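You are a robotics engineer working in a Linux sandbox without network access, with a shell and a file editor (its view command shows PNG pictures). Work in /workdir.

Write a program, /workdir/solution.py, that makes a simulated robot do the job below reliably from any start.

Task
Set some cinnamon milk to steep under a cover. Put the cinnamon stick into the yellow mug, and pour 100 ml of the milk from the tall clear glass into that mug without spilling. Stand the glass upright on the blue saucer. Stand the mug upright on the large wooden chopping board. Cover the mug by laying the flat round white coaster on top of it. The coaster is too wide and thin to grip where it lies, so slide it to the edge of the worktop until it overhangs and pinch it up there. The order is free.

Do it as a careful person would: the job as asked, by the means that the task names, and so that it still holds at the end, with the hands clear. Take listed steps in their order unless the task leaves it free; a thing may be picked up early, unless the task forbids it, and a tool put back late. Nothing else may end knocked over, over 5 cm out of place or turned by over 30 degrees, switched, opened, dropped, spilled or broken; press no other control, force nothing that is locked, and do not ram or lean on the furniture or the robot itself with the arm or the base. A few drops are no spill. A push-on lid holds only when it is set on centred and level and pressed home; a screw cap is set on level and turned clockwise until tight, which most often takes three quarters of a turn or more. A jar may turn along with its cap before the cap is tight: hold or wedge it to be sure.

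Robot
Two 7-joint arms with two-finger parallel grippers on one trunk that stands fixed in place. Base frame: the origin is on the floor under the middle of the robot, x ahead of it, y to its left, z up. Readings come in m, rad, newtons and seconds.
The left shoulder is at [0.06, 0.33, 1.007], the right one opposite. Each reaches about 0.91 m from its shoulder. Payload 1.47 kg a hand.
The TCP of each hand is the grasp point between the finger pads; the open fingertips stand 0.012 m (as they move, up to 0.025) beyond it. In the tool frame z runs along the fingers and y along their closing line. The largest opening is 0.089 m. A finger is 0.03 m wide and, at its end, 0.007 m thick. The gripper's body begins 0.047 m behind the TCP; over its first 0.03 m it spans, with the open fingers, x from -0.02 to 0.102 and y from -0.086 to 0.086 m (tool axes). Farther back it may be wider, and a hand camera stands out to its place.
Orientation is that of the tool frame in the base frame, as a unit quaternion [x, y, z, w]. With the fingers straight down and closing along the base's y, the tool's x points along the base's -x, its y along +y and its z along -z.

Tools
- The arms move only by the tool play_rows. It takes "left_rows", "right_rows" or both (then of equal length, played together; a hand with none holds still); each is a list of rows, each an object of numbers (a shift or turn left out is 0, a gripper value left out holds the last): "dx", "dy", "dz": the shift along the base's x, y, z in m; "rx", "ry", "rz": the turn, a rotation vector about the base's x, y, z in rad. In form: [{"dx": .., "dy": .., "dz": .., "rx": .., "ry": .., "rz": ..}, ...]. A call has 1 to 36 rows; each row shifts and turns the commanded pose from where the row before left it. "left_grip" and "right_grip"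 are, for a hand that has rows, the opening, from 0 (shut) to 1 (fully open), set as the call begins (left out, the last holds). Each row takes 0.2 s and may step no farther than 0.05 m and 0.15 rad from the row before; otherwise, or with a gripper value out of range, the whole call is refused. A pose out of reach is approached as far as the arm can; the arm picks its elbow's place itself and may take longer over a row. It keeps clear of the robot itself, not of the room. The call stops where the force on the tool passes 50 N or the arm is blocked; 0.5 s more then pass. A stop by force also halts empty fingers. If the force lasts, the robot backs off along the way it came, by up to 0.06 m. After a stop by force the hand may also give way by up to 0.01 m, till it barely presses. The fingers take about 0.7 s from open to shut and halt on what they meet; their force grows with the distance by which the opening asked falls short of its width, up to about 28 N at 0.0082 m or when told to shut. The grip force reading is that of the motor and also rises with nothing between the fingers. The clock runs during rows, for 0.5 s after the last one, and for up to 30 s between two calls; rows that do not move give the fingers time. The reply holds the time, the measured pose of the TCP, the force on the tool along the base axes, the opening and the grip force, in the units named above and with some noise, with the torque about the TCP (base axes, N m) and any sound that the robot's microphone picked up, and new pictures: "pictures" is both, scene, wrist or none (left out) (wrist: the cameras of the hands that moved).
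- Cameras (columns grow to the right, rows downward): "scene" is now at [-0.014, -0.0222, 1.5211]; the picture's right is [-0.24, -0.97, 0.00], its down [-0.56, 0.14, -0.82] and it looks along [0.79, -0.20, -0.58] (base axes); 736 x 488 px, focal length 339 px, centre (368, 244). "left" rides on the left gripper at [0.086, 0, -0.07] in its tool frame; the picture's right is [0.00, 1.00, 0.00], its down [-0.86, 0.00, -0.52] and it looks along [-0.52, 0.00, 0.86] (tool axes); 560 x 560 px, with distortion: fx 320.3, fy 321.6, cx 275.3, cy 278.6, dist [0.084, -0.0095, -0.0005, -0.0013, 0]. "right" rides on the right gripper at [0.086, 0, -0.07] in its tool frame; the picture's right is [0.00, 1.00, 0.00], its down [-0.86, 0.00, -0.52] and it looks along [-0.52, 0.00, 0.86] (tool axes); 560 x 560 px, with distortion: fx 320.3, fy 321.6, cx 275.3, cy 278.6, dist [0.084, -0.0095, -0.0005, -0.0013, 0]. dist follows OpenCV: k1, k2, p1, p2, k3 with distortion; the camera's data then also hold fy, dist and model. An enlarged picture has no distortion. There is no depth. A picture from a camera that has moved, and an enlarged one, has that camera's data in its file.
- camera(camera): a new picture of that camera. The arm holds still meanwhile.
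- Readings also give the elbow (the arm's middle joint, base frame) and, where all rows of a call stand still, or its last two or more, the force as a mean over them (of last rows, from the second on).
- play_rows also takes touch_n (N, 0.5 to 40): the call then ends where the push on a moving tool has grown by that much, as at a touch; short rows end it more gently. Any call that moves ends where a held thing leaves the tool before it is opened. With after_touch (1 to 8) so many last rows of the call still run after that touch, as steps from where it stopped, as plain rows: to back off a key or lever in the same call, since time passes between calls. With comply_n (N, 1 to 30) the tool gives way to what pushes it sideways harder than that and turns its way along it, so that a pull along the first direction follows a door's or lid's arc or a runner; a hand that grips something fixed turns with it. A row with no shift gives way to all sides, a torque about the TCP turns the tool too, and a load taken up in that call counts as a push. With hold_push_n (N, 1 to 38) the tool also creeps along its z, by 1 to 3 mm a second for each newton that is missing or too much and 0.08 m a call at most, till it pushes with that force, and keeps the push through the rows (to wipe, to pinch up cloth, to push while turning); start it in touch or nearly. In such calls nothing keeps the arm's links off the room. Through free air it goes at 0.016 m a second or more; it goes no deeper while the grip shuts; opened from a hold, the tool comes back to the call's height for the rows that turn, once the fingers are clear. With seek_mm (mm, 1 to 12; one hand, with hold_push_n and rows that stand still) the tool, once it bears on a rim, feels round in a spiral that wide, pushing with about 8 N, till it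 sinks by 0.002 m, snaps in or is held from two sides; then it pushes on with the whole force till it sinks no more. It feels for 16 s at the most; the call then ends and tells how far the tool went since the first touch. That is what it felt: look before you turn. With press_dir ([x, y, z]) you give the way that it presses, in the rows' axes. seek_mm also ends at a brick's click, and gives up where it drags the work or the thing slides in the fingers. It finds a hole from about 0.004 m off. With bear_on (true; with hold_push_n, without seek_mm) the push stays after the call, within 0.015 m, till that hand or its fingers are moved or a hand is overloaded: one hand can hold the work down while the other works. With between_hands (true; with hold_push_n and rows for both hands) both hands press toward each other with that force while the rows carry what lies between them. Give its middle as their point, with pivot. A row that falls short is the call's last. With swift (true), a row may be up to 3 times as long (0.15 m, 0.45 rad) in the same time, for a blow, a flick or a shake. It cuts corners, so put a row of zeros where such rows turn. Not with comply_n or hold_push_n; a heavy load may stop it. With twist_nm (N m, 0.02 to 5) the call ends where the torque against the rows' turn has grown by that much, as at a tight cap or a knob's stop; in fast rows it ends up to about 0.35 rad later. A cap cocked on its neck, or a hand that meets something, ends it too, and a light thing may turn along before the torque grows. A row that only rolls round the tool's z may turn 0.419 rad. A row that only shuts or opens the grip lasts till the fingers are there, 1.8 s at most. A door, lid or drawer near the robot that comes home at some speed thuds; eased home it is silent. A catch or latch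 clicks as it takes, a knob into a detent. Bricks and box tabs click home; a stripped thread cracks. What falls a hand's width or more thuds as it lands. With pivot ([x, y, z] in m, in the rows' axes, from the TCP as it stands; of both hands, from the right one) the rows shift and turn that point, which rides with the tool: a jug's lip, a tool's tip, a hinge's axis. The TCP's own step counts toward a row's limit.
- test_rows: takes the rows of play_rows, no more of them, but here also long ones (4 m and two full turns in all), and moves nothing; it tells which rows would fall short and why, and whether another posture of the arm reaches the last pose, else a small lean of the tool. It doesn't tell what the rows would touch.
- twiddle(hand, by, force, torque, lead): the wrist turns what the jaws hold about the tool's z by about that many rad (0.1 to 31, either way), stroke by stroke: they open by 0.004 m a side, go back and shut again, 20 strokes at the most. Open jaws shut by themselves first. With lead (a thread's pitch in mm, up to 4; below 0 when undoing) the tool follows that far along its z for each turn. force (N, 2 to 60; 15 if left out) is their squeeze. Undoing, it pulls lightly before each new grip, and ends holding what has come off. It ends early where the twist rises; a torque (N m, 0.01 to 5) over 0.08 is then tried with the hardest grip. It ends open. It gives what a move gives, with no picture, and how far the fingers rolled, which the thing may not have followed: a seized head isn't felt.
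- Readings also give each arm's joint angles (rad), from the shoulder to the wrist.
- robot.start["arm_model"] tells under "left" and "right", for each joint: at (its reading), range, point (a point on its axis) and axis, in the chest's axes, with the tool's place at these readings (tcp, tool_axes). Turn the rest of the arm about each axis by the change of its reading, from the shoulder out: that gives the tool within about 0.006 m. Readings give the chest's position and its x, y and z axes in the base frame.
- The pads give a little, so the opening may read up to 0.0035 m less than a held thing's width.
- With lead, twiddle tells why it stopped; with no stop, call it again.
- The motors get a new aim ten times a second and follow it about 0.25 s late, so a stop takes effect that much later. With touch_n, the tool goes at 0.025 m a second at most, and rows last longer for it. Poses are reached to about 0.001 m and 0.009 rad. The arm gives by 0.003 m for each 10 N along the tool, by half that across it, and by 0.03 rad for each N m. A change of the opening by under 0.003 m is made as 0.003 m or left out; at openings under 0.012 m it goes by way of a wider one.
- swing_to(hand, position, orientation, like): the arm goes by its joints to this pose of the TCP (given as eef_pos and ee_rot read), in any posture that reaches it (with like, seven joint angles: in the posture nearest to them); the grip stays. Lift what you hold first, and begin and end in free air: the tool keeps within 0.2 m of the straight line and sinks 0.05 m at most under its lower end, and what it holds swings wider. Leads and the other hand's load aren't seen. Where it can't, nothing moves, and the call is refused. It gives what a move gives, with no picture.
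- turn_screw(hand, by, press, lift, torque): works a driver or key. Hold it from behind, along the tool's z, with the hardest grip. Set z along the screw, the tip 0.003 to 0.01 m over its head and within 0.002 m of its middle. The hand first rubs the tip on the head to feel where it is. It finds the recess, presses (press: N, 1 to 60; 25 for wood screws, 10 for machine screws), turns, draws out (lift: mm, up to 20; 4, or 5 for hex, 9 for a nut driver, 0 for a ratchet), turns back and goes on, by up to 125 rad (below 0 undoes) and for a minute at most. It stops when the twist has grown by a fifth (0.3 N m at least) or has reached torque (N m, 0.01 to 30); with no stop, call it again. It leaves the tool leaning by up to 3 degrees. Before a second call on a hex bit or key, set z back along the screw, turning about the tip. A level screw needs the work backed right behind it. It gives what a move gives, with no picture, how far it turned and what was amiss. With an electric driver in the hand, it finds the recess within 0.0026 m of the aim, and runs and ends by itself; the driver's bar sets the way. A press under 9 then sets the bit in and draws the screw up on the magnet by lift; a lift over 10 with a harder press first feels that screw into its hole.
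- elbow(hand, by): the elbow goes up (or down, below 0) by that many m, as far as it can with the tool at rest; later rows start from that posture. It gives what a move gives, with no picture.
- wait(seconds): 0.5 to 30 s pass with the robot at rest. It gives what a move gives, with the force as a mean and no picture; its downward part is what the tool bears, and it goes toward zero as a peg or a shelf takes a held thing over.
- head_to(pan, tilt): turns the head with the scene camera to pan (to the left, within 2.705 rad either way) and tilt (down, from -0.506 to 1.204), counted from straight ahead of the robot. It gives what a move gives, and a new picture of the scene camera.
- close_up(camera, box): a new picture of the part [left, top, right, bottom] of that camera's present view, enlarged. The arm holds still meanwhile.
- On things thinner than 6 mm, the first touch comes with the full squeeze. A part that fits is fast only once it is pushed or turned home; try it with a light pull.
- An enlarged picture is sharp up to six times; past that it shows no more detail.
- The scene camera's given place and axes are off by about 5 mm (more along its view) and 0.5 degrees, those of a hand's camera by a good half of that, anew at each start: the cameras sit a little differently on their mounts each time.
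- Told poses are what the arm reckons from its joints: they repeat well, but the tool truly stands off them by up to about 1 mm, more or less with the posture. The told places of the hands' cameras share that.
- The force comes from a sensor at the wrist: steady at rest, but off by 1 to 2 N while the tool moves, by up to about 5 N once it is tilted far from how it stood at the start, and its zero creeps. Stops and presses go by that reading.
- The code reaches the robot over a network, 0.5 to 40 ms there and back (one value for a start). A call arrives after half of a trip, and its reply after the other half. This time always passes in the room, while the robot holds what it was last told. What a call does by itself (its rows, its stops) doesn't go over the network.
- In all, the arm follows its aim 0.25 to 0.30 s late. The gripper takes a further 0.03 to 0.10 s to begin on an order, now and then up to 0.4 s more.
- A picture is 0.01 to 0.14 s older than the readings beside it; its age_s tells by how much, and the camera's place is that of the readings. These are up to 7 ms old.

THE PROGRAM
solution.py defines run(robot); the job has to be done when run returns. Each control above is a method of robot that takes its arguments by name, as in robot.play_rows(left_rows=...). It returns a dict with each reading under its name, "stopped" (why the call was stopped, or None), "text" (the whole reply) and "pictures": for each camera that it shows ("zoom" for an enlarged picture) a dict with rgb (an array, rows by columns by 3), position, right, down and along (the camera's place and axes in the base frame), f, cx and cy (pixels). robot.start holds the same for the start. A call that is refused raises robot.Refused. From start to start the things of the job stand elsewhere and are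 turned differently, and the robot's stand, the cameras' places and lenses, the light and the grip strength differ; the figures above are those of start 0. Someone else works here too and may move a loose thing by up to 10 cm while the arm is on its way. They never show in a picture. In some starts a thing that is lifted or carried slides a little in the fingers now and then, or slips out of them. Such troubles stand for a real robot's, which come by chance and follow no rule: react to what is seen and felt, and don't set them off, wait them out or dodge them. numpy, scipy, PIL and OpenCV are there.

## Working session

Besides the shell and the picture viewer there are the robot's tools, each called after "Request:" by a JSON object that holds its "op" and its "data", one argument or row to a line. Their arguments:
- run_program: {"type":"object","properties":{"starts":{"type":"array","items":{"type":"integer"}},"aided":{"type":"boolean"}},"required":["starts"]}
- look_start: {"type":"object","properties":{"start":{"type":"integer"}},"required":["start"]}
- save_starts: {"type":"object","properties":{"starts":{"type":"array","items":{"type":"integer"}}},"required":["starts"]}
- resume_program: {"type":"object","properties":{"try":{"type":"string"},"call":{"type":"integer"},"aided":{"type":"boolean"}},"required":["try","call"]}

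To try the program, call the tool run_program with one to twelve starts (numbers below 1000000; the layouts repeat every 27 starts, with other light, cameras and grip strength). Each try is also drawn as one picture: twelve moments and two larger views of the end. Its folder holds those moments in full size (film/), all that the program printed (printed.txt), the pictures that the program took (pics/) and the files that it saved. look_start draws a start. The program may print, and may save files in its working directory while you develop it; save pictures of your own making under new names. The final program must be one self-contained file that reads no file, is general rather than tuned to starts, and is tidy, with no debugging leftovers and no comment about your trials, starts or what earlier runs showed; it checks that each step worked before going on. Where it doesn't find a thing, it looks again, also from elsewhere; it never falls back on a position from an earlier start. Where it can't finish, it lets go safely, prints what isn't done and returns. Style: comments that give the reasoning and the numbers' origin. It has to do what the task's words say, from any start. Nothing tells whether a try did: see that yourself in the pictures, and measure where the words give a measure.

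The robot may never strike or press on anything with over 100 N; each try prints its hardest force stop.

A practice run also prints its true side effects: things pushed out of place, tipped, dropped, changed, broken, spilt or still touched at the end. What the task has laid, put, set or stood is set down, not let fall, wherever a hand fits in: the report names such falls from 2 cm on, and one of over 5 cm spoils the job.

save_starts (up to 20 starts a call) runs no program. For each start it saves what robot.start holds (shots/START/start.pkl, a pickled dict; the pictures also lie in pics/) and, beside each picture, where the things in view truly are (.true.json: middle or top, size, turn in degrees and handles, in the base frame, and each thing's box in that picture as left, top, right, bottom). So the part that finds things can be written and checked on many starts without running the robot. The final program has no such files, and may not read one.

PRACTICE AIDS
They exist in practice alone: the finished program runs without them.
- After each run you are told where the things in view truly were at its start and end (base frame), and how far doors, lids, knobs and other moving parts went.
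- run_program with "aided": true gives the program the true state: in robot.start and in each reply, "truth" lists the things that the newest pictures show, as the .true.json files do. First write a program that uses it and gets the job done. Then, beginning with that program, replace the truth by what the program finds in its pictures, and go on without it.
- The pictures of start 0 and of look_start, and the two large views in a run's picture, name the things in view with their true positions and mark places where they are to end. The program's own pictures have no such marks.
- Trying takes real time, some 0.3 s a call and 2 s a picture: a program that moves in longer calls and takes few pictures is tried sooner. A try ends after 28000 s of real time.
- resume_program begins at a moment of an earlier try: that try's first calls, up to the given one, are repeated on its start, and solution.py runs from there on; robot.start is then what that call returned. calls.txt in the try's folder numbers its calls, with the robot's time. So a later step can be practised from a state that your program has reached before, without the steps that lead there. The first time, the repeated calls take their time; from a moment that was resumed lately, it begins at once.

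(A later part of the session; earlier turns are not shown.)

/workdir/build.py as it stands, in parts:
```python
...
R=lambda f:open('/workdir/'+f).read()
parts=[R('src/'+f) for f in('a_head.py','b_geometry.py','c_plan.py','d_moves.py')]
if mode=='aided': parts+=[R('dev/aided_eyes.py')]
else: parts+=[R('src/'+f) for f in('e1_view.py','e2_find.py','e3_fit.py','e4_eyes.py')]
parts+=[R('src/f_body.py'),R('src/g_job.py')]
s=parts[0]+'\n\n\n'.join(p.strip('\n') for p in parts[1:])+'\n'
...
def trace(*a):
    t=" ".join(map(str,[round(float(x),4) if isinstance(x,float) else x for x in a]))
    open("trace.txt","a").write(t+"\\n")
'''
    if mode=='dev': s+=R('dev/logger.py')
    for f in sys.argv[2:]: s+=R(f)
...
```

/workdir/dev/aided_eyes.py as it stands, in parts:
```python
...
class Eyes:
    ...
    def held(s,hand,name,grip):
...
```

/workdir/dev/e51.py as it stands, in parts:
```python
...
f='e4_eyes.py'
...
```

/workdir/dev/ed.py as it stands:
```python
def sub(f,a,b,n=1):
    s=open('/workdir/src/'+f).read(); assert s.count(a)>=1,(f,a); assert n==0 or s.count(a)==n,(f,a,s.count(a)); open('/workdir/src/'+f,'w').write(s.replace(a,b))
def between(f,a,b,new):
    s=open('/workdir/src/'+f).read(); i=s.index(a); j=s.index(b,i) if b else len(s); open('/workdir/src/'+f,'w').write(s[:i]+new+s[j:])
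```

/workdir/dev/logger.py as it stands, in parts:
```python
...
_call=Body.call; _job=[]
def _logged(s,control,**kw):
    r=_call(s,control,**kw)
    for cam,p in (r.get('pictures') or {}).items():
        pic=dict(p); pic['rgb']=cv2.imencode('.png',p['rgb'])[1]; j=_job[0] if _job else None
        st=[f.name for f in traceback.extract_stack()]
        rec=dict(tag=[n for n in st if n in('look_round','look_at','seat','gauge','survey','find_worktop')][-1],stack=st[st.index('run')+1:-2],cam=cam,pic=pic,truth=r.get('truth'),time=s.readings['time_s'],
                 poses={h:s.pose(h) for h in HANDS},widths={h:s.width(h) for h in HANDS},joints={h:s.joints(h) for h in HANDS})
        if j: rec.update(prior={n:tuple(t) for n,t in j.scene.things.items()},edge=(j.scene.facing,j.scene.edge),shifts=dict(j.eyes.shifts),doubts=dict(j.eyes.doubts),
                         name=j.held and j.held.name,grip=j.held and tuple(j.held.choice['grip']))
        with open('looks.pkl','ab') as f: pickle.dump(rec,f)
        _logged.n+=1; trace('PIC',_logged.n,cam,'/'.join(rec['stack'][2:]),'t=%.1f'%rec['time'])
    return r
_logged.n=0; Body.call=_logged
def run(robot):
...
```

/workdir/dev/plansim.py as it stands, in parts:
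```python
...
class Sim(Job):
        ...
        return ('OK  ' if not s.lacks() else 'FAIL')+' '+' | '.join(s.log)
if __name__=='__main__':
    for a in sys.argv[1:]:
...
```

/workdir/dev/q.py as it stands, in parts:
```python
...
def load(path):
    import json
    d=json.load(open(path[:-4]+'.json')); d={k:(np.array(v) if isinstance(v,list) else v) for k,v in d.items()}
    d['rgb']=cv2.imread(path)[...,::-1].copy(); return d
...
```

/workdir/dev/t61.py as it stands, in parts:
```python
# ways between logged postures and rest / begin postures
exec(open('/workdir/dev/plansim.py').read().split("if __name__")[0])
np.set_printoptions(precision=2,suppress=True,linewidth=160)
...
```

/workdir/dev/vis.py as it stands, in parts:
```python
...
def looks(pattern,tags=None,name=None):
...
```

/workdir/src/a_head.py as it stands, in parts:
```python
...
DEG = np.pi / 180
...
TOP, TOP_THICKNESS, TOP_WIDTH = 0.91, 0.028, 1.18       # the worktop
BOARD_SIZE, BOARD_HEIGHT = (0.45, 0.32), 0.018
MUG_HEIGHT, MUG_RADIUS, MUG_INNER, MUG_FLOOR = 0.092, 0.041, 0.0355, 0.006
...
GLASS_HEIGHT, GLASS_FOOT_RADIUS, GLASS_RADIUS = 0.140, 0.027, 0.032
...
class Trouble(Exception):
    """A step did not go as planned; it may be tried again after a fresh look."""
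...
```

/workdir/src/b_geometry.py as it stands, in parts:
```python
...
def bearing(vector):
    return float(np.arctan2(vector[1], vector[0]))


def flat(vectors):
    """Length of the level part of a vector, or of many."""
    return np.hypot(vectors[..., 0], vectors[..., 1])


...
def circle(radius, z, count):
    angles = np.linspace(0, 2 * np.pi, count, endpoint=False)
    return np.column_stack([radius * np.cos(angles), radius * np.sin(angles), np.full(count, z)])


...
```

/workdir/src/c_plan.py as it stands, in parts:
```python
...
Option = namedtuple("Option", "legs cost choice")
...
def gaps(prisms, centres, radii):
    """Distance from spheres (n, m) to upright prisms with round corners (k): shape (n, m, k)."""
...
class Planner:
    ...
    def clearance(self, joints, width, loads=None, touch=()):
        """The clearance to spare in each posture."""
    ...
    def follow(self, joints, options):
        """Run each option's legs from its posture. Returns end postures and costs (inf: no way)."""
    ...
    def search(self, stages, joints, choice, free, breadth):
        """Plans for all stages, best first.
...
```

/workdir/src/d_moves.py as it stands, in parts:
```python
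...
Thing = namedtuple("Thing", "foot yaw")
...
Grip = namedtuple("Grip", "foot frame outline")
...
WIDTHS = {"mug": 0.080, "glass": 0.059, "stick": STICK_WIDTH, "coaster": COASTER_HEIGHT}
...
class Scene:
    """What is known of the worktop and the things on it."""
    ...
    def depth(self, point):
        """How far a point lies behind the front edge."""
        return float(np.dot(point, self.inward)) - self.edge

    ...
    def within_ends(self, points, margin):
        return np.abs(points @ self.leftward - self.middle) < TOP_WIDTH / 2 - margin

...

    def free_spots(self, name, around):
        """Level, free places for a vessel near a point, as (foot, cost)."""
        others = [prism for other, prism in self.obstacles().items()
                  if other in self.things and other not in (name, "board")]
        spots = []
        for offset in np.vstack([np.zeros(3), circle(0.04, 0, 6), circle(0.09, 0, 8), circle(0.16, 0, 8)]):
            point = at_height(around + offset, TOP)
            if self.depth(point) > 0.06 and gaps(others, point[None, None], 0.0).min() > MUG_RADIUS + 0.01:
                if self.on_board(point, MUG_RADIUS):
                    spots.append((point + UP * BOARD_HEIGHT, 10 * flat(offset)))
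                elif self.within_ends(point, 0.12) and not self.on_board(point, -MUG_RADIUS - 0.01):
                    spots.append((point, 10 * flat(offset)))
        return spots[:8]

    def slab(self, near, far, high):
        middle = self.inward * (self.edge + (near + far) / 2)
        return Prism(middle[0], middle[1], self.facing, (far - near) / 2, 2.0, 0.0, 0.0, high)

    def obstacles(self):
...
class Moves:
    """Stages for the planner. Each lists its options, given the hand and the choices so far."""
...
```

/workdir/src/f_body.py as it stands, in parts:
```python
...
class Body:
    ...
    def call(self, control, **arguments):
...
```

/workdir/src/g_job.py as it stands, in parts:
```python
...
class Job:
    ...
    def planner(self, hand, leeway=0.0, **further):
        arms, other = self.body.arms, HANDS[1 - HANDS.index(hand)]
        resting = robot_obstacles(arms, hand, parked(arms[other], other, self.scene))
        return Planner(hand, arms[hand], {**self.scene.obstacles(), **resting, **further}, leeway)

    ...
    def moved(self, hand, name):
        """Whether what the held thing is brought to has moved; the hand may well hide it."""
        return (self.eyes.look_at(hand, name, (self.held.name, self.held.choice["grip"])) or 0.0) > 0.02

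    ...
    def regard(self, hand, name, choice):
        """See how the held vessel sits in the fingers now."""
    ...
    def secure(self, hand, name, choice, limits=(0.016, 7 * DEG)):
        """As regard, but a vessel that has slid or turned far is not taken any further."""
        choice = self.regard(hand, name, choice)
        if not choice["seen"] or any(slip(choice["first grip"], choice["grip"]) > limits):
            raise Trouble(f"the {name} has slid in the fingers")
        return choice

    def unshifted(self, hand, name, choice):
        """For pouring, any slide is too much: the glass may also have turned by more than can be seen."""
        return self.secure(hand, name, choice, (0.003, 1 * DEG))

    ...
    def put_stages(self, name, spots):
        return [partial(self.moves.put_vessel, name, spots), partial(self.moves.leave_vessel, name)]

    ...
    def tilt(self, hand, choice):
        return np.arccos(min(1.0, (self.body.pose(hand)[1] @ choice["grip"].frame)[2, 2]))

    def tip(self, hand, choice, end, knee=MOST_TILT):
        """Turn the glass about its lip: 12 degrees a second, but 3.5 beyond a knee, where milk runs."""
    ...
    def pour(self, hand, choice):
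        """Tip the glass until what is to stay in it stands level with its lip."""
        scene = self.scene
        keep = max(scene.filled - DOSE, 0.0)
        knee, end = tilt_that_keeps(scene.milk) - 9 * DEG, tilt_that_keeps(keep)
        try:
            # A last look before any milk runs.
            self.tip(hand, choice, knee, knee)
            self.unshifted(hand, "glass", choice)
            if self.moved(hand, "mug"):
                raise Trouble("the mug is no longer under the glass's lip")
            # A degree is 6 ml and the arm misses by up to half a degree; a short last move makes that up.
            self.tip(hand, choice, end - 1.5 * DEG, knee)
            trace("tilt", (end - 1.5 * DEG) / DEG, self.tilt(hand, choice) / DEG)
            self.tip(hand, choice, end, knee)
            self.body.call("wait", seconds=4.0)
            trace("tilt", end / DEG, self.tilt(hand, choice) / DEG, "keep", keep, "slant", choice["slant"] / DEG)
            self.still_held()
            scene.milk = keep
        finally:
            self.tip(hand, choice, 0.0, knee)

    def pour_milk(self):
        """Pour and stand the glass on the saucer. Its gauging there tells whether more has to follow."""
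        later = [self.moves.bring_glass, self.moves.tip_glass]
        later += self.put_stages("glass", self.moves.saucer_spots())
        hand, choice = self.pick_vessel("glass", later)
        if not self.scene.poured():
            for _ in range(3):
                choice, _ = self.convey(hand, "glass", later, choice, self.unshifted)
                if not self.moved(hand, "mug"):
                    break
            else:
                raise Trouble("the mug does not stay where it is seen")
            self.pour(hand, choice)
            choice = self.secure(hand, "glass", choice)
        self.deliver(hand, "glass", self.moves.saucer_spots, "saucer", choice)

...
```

View /workdir/v/a.png

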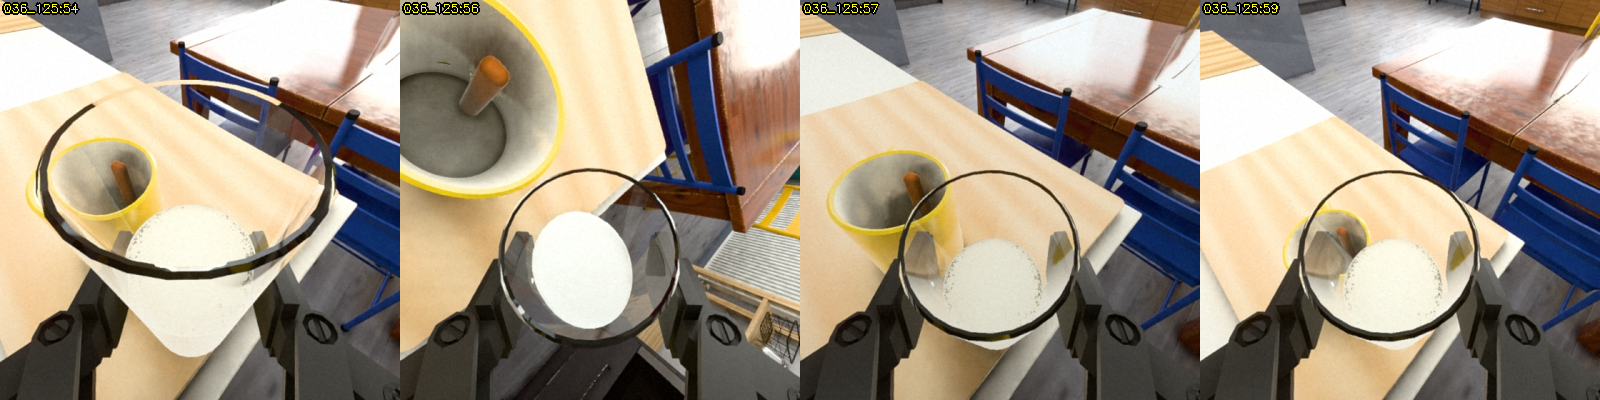

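```bash
cd /workdir/dev; export OMP_NUM_THREADS=1; cat > t62.py <<'EOF'
exec(open('/workdir/dev/plansim.py').read().split("if __name__")[0])
R=list(looks('036_start125'))
np.set_printoptions(precision=3,suppress=True,linewidth=160)
for k in (57,58):
    r=R[k]; s=Sim(125%27,0); s.scene=Scene(*r['edge']); s.scene.middle=-0.09; s.scene.things={n:Thing(*t) for n,t in r['prior'].items()}; s.moves=Moves(s.scene,s.body.arms)
    grip=Grip(*r['grip']); p,f=r['poses']['left']; q=r['joints']['left']
    ch={'grip':grip,'foot':p+f@grip.foot,'azimuth':bearing(f@grip.frame[:,0]),'width':WIDTHS['glass'],'handle':0}
    print(r['id'],ch['foot'],ch['azimuth'],s.scene.things['mug'], [ (sp,c) for sp,c in s.scene.free_spots('glass',ch['foot'])])
    st=s.put_stages('glass',s.scene.free_spots('glass',ch['foot']))
    pl=s.planner('left')
    P=pl.search(st[:1],q,ch,False,20); print(len(P)); P2=pl.search(st,q,ch,False,20); print(len(P2))
    o=st[0]('left',ch)[3*4]
    qq=q[None]
    for l in o.legs:
        q2,c=pl.follow(qq,[Option([l],0,{})]); print(l.place,l.frame[:,2],q2,c, pl.clearance(q2,l.width,l.load[None],l.touch)); qq=q2
EOF
python t62.py
```

```text
036_125:58 [ 0.751 -0.01   0.978] 0.0017128601779503433 Thing(foot=array([0.811, 0.057, 0.928]), yaw=0.3490658503988659) [(array([ 0.911, -0.01 ,  0.928]), np.float64(1.6))]
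0
0
[ 0.74  -0.01   1.055] [ 0.916  0.002 -0.402] [[ 0.358  0.51   0.228  1.505 -1.592  0.556  1.727]] [0.212] [0.016]
[ 0.82  -0.008  1.055] [ 0.899 -0.172 -0.402] [[ 0.273  0.674  0.244  1.287 -1.541  0.37   1.532]] [inf] [-0.006]
[ 0.901 -0.006  1.055] [ 0.85  -0.34  -0.402] [[ 0.225  0.78   0.285  1.151 -1.454  0.3    1.358]] [inf] [-0.004]
[ 0.901 -0.006  1.038] [ 0.85  -0.34  -0.402] [[ 0.098  1.178  0.488  0.743 -0.919  0.227  0.51 ]] [inf] [-0.019]
036_125:59 [ 0.751 -0.01   1.009] 0.003425714444236785 Thing(foot=array([0.811, 0.057, 0.928]), yaw=0.3490658503988659) [(array([ 0.911, -0.01 ,  0.928]), np.float64(1.6))]
0
0
[ 0.741 -0.01   1.055] [ 0.916  0.003 -0.402] [[ 0.36   0.511  0.225  1.502 -1.59   0.556  1.726]] [0.235] [0.016]
[ 0.821 -0.008  1.055] [ 0.899 -0.171 -0.402] [[ 0.274  0.675  0.242  1.284 -1.537  0.37   1.53 ]] [inf] [-0.007]
[ 0.901 -0.006  1.055] [ 0.85  -0.34  -0.402] [[ 0.226  0.782  0.283  1.148 -1.451  0.301  1.355]] [inf] [-0.004]
[ 0.901 -0.006  1.038] [ 0.85  -0.34  -0.402] [[ 0.126  1.226  0.573  0.651 -0.959  0.265  0.457]] [inf] [-0.019]
```

```bash
cd /workdir/dev; export OMP_NUM_THREADS=1; cat > e63.py <<'EOF'
from ed import *
between('d_moves.py','    def free_spots(self','    def slab(self','''    def free_spots(self, name, around):
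        """The nearest level, free places for a vessel, 0.04 apart, as (foot, cost)."""
        radius = MUG_RADIUS if name == "mug" else GLASS_RADIUS
        points = around + np.vstack([circle(reach, 0, 24) for reach in np.arange(0, 0.3, 0.01)])
        on_board = self.on_board(points, radius)
        points[:, 2] = TOP + BOARD_HEIGHT * on_board
        level = on_board | self.within_ends(points, 0.12) & ~self.on_board(points, -radius - 0.01)
        others = [prism for other, prism in self.obstacles().items()
                  if other in self.things and other not in (name, "board")]
        free = gaps(others, points[:, None], radius + 0.015).min((1, 2)) > 0
        spots = []
        for point in points[level & free]:
            if self.depth(point) > 0.06 and all(flat(point - spot) > 0.04 for spot in spots):
                spots.append(point)
        return [(spot, 10 * flat(spot - around)) for spot in spots[:12]]

''')
between('g_job.py','''        try:
            # A last look before any milk runs.''','    def pour_milk(self)','''        try:
            # A last look before any milk runs.
            self.tip(hand, choice, knee, knee)
            self.unshifted(hand, "glass", choice)
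            if self.moved(hand, "mug"):
                raise Trouble("the mug is no longer under the glass's lip")
            # A degree is 6 ml and the arm misses by up to half a degree; a short last move makes that up.
            self.tip(hand, choice, end - 1.5 * DEG, knee)
            trace("tilt", (end - 1.5 * DEG) / DEG, self.tilt(hand, choice) / DEG)
            self.tip(hand, choice, end, knee)
            self.body.call("wait", seconds=4.0)
            trace("tilt", end / DEG, self.tilt(hand, choice) / DEG, "keep", keep, "slant", choice["slant"] / DEG)
            scene.milk = keep
            self.tip(hand, choice, knee, knee)
            self.regard(hand, "glass", choice)
        finally:
            # A glass that has slid is righted as it sits now, or its foot would come down on the board.
            if self.held:
                self.tip(hand, {**choice, "grip": self.held.choice["grip"]}, 0.0, knee)

''')
sub('g_job.py','''            self.pour(hand, choice)
            choice = self.secure(hand, "glass", choice)''','''            self.pour(hand, choice)
            choice = self.secure(hand, "glass", self.held.choice)''')
EOF
PYTHONPATH=. python e63.py; python t62.py | grep -v "^\[" ; cat >> logger.py <<'EOF'
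EOF
python - <<'EOF'
s=open('logger.py').read()
s=s.replace("""    r=_call(s,control,**kw)
""","""    r=_call(s,control,**kw); _logged.c+=1
    if control in('play_rows','swing_to','wait'):
        h=kw.get('hand') or ('right' if 'right_rows' in kw else 'left' if 'left_rows' in kw else (_job[0].held.hand if _job and _job[0].held else 'left'))
        with open('moves.txt','a') as f: print(_logged.c,r['time_s'],control,h,'/'.join(x.name for x in traceback.extract_stack()[-6:-2]),r[h+'_eef_pos'],r[h+'_joint angles'],r[h+'_force'],r[h+'_gripper_width'],r[h+'_finger_force'],r['stopped'],file=f)
""").replace("_logged.n=0;","_logged.n=0; _logged.c=0;")
open('logger.py','w').write(s)
EOF
cd ..; python build.py dev
```

```text
036_125:58 [ 0.751 -0.01   0.978] 0.0017128601779503433 Thing(foot=array([0.811, 0.057, 0.928]), yaw=0.3490658503988659) [(array([ 0.751, -0.01 ,  0.928]), np.float64(0.0)), (array([0.722, 0.018, 0.928]), np.float64(0.4000000000000001)), (array([ 0.779, -0.039,  0.928]), np.float64(0.40000000000000013)), (array([0.711, 0.059, 0.928]), np.float64(0.8000000000000002)), (array([ 0.807, -0.067,  0.928]), np.float64(0.8000000000000002)), (array([ 0.828, -0.031,  0.928]), np.float64(0.8000000000000003)), (array([ 0.871, -0.01 ,  0.928]), np.float64(1.2)), (array([ 0.854, -0.07 ,  0.928]), np.float64(1.1999999999999997)), (array([0.895, 0.029, 0.928]), np.float64(1.5)), (array([ 0.857, -0.116,  0.928]), np.float64(1.5000000000000002)), (array([ 0.895, -0.049,  0.928]), np.float64(1.5000000000000004)), (array([ 0.911, -0.01 ,  0.928]), np.float64(1.6000000000000003))]
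20
20
036_125:59 [ 0.751 -0.01   1.009] 0.003425714444236785 Thing(foot=array([0.811, 0.057, 0.928]), yaw=0.3490658503988659) [(array([ 0.751, -0.01 ,  0.928]), np.float64(0.0)), (array([0.723, 0.018, 0.928]), np.float64(0.4000000000000001)), (array([ 0.78 , -0.038,  0.928]), np.float64(0.40000000000000013)), (array([0.711, 0.059, 0.928]), np.float64(0.8000000000000002)), (array([ 0.808, -0.067,  0.928]), np.float64(0.8000000000000003)), (array([ 0.829, -0.031,  0.928]), np.float64(0.8000000000000003)), (array([ 0.871, -0.01 ,  0.928]), np.float64(1.2)), (array([ 0.855, -0.07 ,  0.928]), np.float64(1.1999999999999997)), (array([0.896, 0.029, 0.928]), np.float64(1.5)), (array([ 0.857, -0.116,  0.928]), np.float64(1.5000000000000002)), (array([ 0.896, -0.049,  0.928]), np.float64(1.5000000000000004)), (array([ 0.911, -0.01 ,  0.928]), np.float64(1.6000000000000003))]
20
20
2388 lines
```

Request:
{"op": "run_program", "data": {
  "starts": [125,131,132,133,134,135,136,137,138,139,140,141],
  "aided": true
}}

```text
start 125: the program ran to its end; ended at 640 s after 317 calls; force stops 0; side effects: none; picture: runs/037_start125/film.png
truly, at the start (base frame, m): cinnamon stick middle [0.55, 0.416, 0.915], turned 147.0 degrees; yellow mug middle [0.763, 0.338, 0.956], turned 45.0 degrees; tall glass middle [0.521, 0.665, 0.98], turned 120.0 degrees; saucer middle [0.39, 0.377, 0.919], turned -46.0 degrees; large chopping board top [0.919, 0.092, 0.928], turned 45.0 degrees; coaster middle [0.596, 0.21, 0.913], turned -73.0 degrees
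truly, at the end (base frame, m): yellow mug middle [0.825, 0.053, 0.974], turned 2.0 degrees; tall glass middle [0.386, 0.381, 0.986], turned 84.0 degrees; saucer middle [0.39, 0.377, 0.919], turned -46.0 degrees; large chopping board top [0.919, 0.092, 0.928], turned 45.0 degrees; coaster middle [0.802, 0.053, 1.024], turned -120.0 degrees
truly, parts that move: island top drawer slides from 0 (shut) to 430 (open) mm: 0 at the start, 0 to 0 on the way, 0 at the end; island cupboard door turns from 0 (shut) to 105 (open) degrees: 0 at the start, 0 to 0 on the way, 0 at the end
Trouble: the stick met something on its way into the mug.
Trouble: the jaws shut to 0.000 m, which is not the stick.
Done: 102 ml of milk steep under the coaster.

start 131: the program ran to its end; ended at 523 s after 237 calls; force stops 0; side effects: none; picture: runs/037_start131/film.png
truly, at the start (base frame, m): cinnamon stick middle [0.662, -0.195, 0.915], turned 4.0 degrees; yellow mug middle [0.779, -0.3, 0.956], turned 0.0 degrees; tall glass middle [0.565, 0.0, 0.98], turned 101.0 degrees; saucer middle [0.631, 0.138, 0.919], turned -149.0 degrees; large chopping board top [0.715, -0.585, 0.928], turned 0.0 degrees; coaster middle [0.526, -0.297, 0.913], turned -174.0 degrees
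truly, at the end (base frame, m): yellow mug middle [0.668, -0.594, 0.974], turned -36.0 degrees; tall glass middle [0.634, 0.137, 0.986], turned 106.0 degrees; saucer middle [0.631, 0.138, 0.919], turned -149.0 degrees; large chopping board top [0.715, -0.585, 0.928], turned 0.0 degrees; coaster middle [0.652, -0.58, 1.024], turned 140.0 degrees
truly, parts that move: island top drawer slides from 0 (shut) to 430 (open) mm: 0 at the start, 0 to 0 on the way, 0 at the end
Done: 101 ml of milk steep under the coaster.

start 132: the program ran to its end; ended at 500 s after 244 calls; force stops 0; side effects: none; picture: runs/037_start132/film.png
truly, at the start (base frame, m): cinnamon stick middle [0.566, 0.253, 0.915], turned 2.0 degrees; yellow mug middle [0.711, 0.154, 0.956], turned 88.0 degrees; tall glass middle [0.733, 0.456, 0.98], turned 118.0 degrees; saucer middle [0.557, 0.421, 0.919], turned -131.0 degrees; large chopping board top [0.715, -0.135, 0.928], turned 0.0 degrees; coaster middle [0.557, 0.139, 0.913], turned -10.0 degrees; large chopping board middle [0.715, -0.135, 0.919], turned 0.0 degrees
truly, at the end (base frame, m): yellow mug middle [0.626, -0.073, 0.974], turned 55.0 degrees; tall glass middle [0.554, 0.42, 0.986], turned 89.0 degrees; saucer middle [0.557, 0.421, 0.919], turned -131.0 degrees; large chopping board top [0.715, -0.135, 0.928], turned 0.0 degrees; coaster middle [0.614, -0.087, 1.024], turned -17.0 degrees
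truly, parts that move: island top drawer slides from 0 (shut) to 430 (open) mm: 0 at the start, 0 to 0 on the way, 0 at the end; island cupboard door turns from 0 (shut) to 105 (open) degrees: 0 at the start, 0 to 0 on the way, 0 at the end
Trouble: the jaws shut to 0.000 m, which is not the stick.
Trouble: the stick is not where it was.
Done: 96 ml of milk steep under the coaster.

start 133: the program ran to its end; ended at 379 s after 190 calls; force stops 0; side effects: none; picture: runs/037_start133/film.png
truly, at the start (base frame, m): cinnamon stick middle [0.609, 0.313, 0.915], turned 140.0 degrees; yellow mug middle [0.779, 0.2, 0.956], turned 0.0 degrees; tall glass middle [0.718, 0.375, 0.98], turned -118.0 degrees; saucer middle [0.642, 0.522, 0.919], turned 117.0 degrees; large chopping board top [0.715, -0.085, 0.928], turned 0.0 degrees; coaster middle [0.545, 0.197, 0.913], turned 90.0 degrees
truly, at the end (base frame, m): yellow mug middle [0.63, -0.031, 0.974], turned -2.0 degrees; tall glass middle [0.638, 0.524, 0.986], turned -173.0 degrees; saucer middle [0.642, 0.522, 0.919], turned 117.0 degrees; coaster middle [0.61, -0.027, 1.024], turned 66.0 degrees
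truly, parts that move: island top drawer slides from 0 (shut) to 430 (open) mm: 0 at the start, 0 to 0 on the way, 0 at the end; island cupboard door turns from 0 (shut) to 105 (open) degrees: 0 at the start, 0 to 0 on the way, 0 at the end
Done: 104 ml of milk steep under the coaster.

start 134: the program ran to its end; ended at 559 s after 298 calls; force stops 0; side effects: none; picture: runs/037_start134/film.png
truly, at the start (base frame, m): cinnamon stick middle [0.488, 0.246, 0.915], turned 21.0 degrees; yellow mug middle [0.708, 0.327, 0.956], turned -45.0 degrees; tall glass middle [0.557, 0.672, 0.98], turned 44.0 degrees; saucer middle [0.431, 0.361, 0.919], turned -47.0 degrees; large chopping board top [0.919, 0.092, 0.928], turned 45.0 degrees; coaster middle [0.618, 0.174, 0.913], turned -16.0 degrees
truly, at the end (base frame, m): yellow mug middle [0.824, 0.045, 0.974], turned -40.0 degrees; tall glass middle [0.43, 0.368, 0.986], turned -24.0 degrees; saucer middle [0.431, 0.361, 0.919], turned -47.0 degrees; large chopping board top [0.919, 0.092, 0.928], turned 45.0 degrees; coaster middle [0.805, 0.059, 1.024], turned -66.0 degrees
truly, parts that move: island top drawer slides from 0 (shut) to 430 (open) mm: 0 at the start, 0 to 0 on the way, 0 at the end; island cupboard door turns from 0 (shut) to 105 (open) degrees: 0 at the start, 0 to 0 on the way, 0 at the end
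Trouble: the mug has slid in the fingers.
Trouble: the glass has slid in the fingers.
Done: 106 ml of milk steep under the coaster.

start 135: the program ran to its end; ended at 537 s after 274 calls; force stops 0; side effects: none; picture: runs/037_start135/film.png
truly, at the start (base frame, m): cinnamon stick middle [0.726, -0.132, 0.915], turned 39.0 degrees; yellow mug middle [0.73, -0.339, 0.956], turned 99.0 degrees; tall glass middle [0.78, 0.113, 0.98], turned 17.0 degrees; saucer middle [0.555, 0.144, 0.919], turned -108.0 degrees; large chopping board top [0.715, -0.585, 0.928], turned 0.0 degrees; coaster middle [0.536, -0.153, 0.913], turned 73.0 degrees
truly, at the end (base frame, m): yellow mug middle [0.653, -0.567, 0.974], turned 100.0 degrees; tall glass middle [0.554, 0.147, 0.986], turned 48.0 degrees; saucer middle [0.555, 0.144, 0.919], turned -107.0 degrees; large chopping board top [0.715, -0.585, 0.928], turned 0.0 degrees; coaster middle [0.657, -0.582, 1.024], turned 40.0 degrees
truly, parts that move: island top drawer slides from 0 (shut) to 430 (open) mm: 0 at the start, 0 to 0 on the way, 0 at the end
Trouble: the glass has slid in the fingers.
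Done: 97 ml of milk steep under the coaster.

start 136: the program ran to its end; ended at 582 s after 285 calls; force stops 0; side effects: none; picture: runs/037_start136/film.png
truly, at the start (base frame, m): cinnamon stick middle [0.564, 0.344, 0.915], turned 24.0 degrees; yellow mug middle [0.732, 0.154, 0.956], turned 84.0 degrees; tall glass middle [0.712, 0.396, 0.98], turned 106.0 degrees; saucer middle [0.544, 0.568, 0.919], turned -177.0 degrees; large chopping board top [0.715, -0.085, 0.928], turned 0.0 degrees; coaster middle [0.59, 0.194, 0.913], turned -78.0 degrees; large chopping board middle [0.715, -0.085, 0.919], turned 0.0 degrees
truly, at the end (base frame, m): yellow mug middle [0.621, -0.021, 0.974], turned 84.0 degrees; tall glass middle [0.545, 0.565, 0.986], turned 116.0 degrees; saucer middle [0.544, 0.568, 0.919], turned -177.0 degrees; coaster middle [0.619, -0.04, 1.024], turned -91.0 degrees
truly, parts that move: island top drawer slides from 0 (shut) to 430 (open) mm: 0 at the start, 0 to 0 on the way, 0 at the end; island cupboard door turns from 0 (shut) to 105 (open) degrees: 0 at the start, 0 to 0 on the way, 0 at the end
Trouble: the saucer does not stay where it is seen.
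Trouble: the glass met something on its way down.
Done: 100 ml of milk steep under the coaster.

start 137: the program ran to its end; ended at 490 s after 255 calls; force stops 0; side effects: none; picture: runs/037_start137/film.png
truly, at the start (base frame, m): cinnamon stick middle [0.746, 0.281, 0.915], turned -75.0 degrees; yellow mug middle [0.779, 0.15, 0.956], turned 0.0 degrees; tall glass middle [0.697, 0.536, 0.98], turned 164.0 degrees; saucer middle [0.641, 0.365, 0.919], turned 89.0 degrees; large chopping board top [0.715, -0.135, 0.928], turned 0.0 degrees; coaster middle [0.602, 0.123, 0.913], turned 85.0 degrees
truly, at the end (base frame, m): yellow mug middle [0.633, -0.088, 0.974], turned -16.0 degrees; tall glass middle [0.643, 0.37, 0.986], turned 139.0 degrees; saucer middle [0.641, 0.365, 0.919], turned 89.0 degrees; coaster middle [0.614, -0.08, 1.024], turned 82.0 degrees
truly, parts that move: island top drawer slides from 0 (shut) to 430 (open) mm: 0 at the start, 0 to 0 on the way, 0 at the end; island cupboard door turns from 0 (shut) to 105 (open) degrees: 0 at the start, 0 to 0 on the way, 0 at the end
Trouble: the glass has slid in the fingers.
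Trouble: the glass keeps meeting something.
Trouble: the left arm was stopped: stopped in row 4 (left hand): the held thing left the tool; the commanded pose is now the measured one.
Trouble: the glass has slipped out of the fingers.
Done: 104 ml of milk steep under the coaster.

start 138: the program ran to its end; ended at 1107 s after 702 calls; force stops 0; side effects: none; picture: runs/037_start138/film.png
truly, at the start (base frame, m): cinnamon stick middle [0.532, 0.188, 0.915], turned -111.0 degrees; yellow mug middle [0.779, 0.25, 0.956], turned 0.0 degrees; tall glass middle [0.713, 0.637, 0.98], turned -170.0 degrees; saucer middle [0.533, 0.497, 0.919], turned -92.0 degrees; large chopping board top [0.715, -0.035, 0.928], turned 0.0 degrees; coaster middle [0.638, 0.257, 0.913], turned 89.0 degrees
truly, at the end (base frame, m): yellow mug middle [0.629, 0.004, 0.974], turned -36.0 degrees; tall glass middle [0.527, 0.505, 0.986], turned 112.0 degrees; saucer middle [0.533, 0.497, 0.919], turned -91.0 degrees; large chopping board top [0.715, -0.035, 0.928], turned 0.0 degrees; coaster middle [0.609, 0.016, 1.024], turned 70.0 degrees
truly, parts that move: island cupboard door turns from 0 (shut) to 105 (open) degrees: 0 at the start, 0 to 0 on the way, 0 at the end; island top drawer slides from 0 (shut) to 430 (open) mm: 0 at the start, 0 to 0 on the way, 0 at the end
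Trouble: the saucer does not stay where it is seen.
Trouble: the saucer does not stay where it is seen.
Trouble: the saucer does not stay where it is seen.
Trouble: the saucer does not stay where it is seen.
Trouble: the saucer does not stay where it is seen.
Trouble: the saucer does not stay where it is seen.
Trouble: the saucer does not stay where it is seen.
Trouble: the saucer does not stay where it is seen.
Done: 99 ml of milk steep under the coaster.

start 139: the program ran to its end; ended at 432 s after 214 calls; force stops 0; side effects: none; picture: runs/037_start139/film.png
truly, at the start (base frame, m): cinnamon stick middle [0.634, 0.536, 0.915], turned -120.0 degrees; yellow mug middle [0.779, 0.2, 0.956], turned 0.0 degrees; tall glass middle [0.709, 0.318, 0.98], turned -64.0 degrees; saucer middle [0.57, 0.372, 0.919], turned 18.0 degrees; large chopping board top [0.715, -0.085, 0.928], turned 0.0 degrees; coaster middle [0.598, 0.181, 0.913], turned 14.0 degrees
truly, at the end (base frame, m): yellow mug middle [0.636, -0.04, 0.974], turned 0.0 degrees; tall glass middle [0.574, 0.371, 0.986], turned -140.0 degrees; saucer middle [0.57, 0.372, 0.919], turned 18.0 degrees; coaster middle [0.616, -0.037, 1.024], turned -11.0 degrees
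truly, parts that move: island top drawer slides from 0 (shut) to 430 (open) mm: 0 at the start, 0 to 0 on the way, 0 at the end; island cupboard door turns from 0 (shut) to 105 (open) degrees: 0 at the start, 0 to 0 on the way, 0 at the end
Done: 95 ml of milk steep under the coaster.

start 140: the program ran to its end; ended at 359 s after 175 calls; force stops 0; side effects: none; picture: runs/037_start140/film.png
truly, at the start (base frame, m): cinnamon stick middle [0.54, 0.47, 0.915], turned -61.0 degrees; yellow mug middle [0.74, 0.268, 0.956], turned -51.0 degrees; tall glass middle [0.569, 0.67, 0.98], turned -107.0 degrees; saucer middle [0.29, 0.475, 0.919], turned 178.0 degrees; large chopping board top [0.919, 0.092, 0.928], turned 45.0 degrees; coaster middle [0.622, 0.198, 0.913], turned 45.0 degrees
truly, at the end (base frame, m): yellow mug middle [0.821, 0.043, 0.974], turned -50.0 degrees; tall glass middle [0.291, 0.473, 0.986], turned -170.0 degrees; saucer middle [0.29, 0.475, 0.919], turned 178.0 degrees; large chopping board top [0.919, 0.092, 0.928], turned 45.0 degrees; coaster middle [0.809, 0.058, 1.024], turned -5.0 degrees
truly, parts that move: island top drawer slides from 0 (shut) to 430 (open) mm: 0 at the start, 0 to 0 on the way, 0 at the end; island cupboard door turns from 0 (shut) to 105 (open) degrees: 0 at the start, 0 to 0 on the way, 0 at the end
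Done: 98 ml of milk steep under the coaster.

start 141: the program ran to its end; ended at 447 s after 224 calls; force stops 0; side effects: none; picture: runs/037_start141/film.png
truly, at the start (base frame, m): cinnamon stick middle [0.711, -0.286, 0.915], turned -69.0 degrees; yellow mug middle [0.692, -0.409, 0.956], turned -45.0 degrees; tall glass middle [0.814, -0.016, 0.98], turned -87.0 degrees; saucer middle [0.755, -0.172, 0.919], turned -124.0 degrees; large chopping board top [0.446, -0.566, 0.928], turned -45.0 degrees; coaster middle [0.568, -0.231, 0.913], turned -56.0 degrees
truly, at the end (base frame, m): yellow mug middle [0.487, -0.623, 0.974], turned -102.0 degrees; tall glass middle [0.754, -0.175, 0.986], turned -119.0 degrees; saucer middle [0.755, -0.172, 0.919], turned -124.0 degrees; large chopping board top [0.446, -0.566, 0.928], turned -45.0 degrees; coaster middle [0.493, -0.601, 1.024], turned -89.0 degrees
Done: 102 ml of milk steep under the coaster.
```

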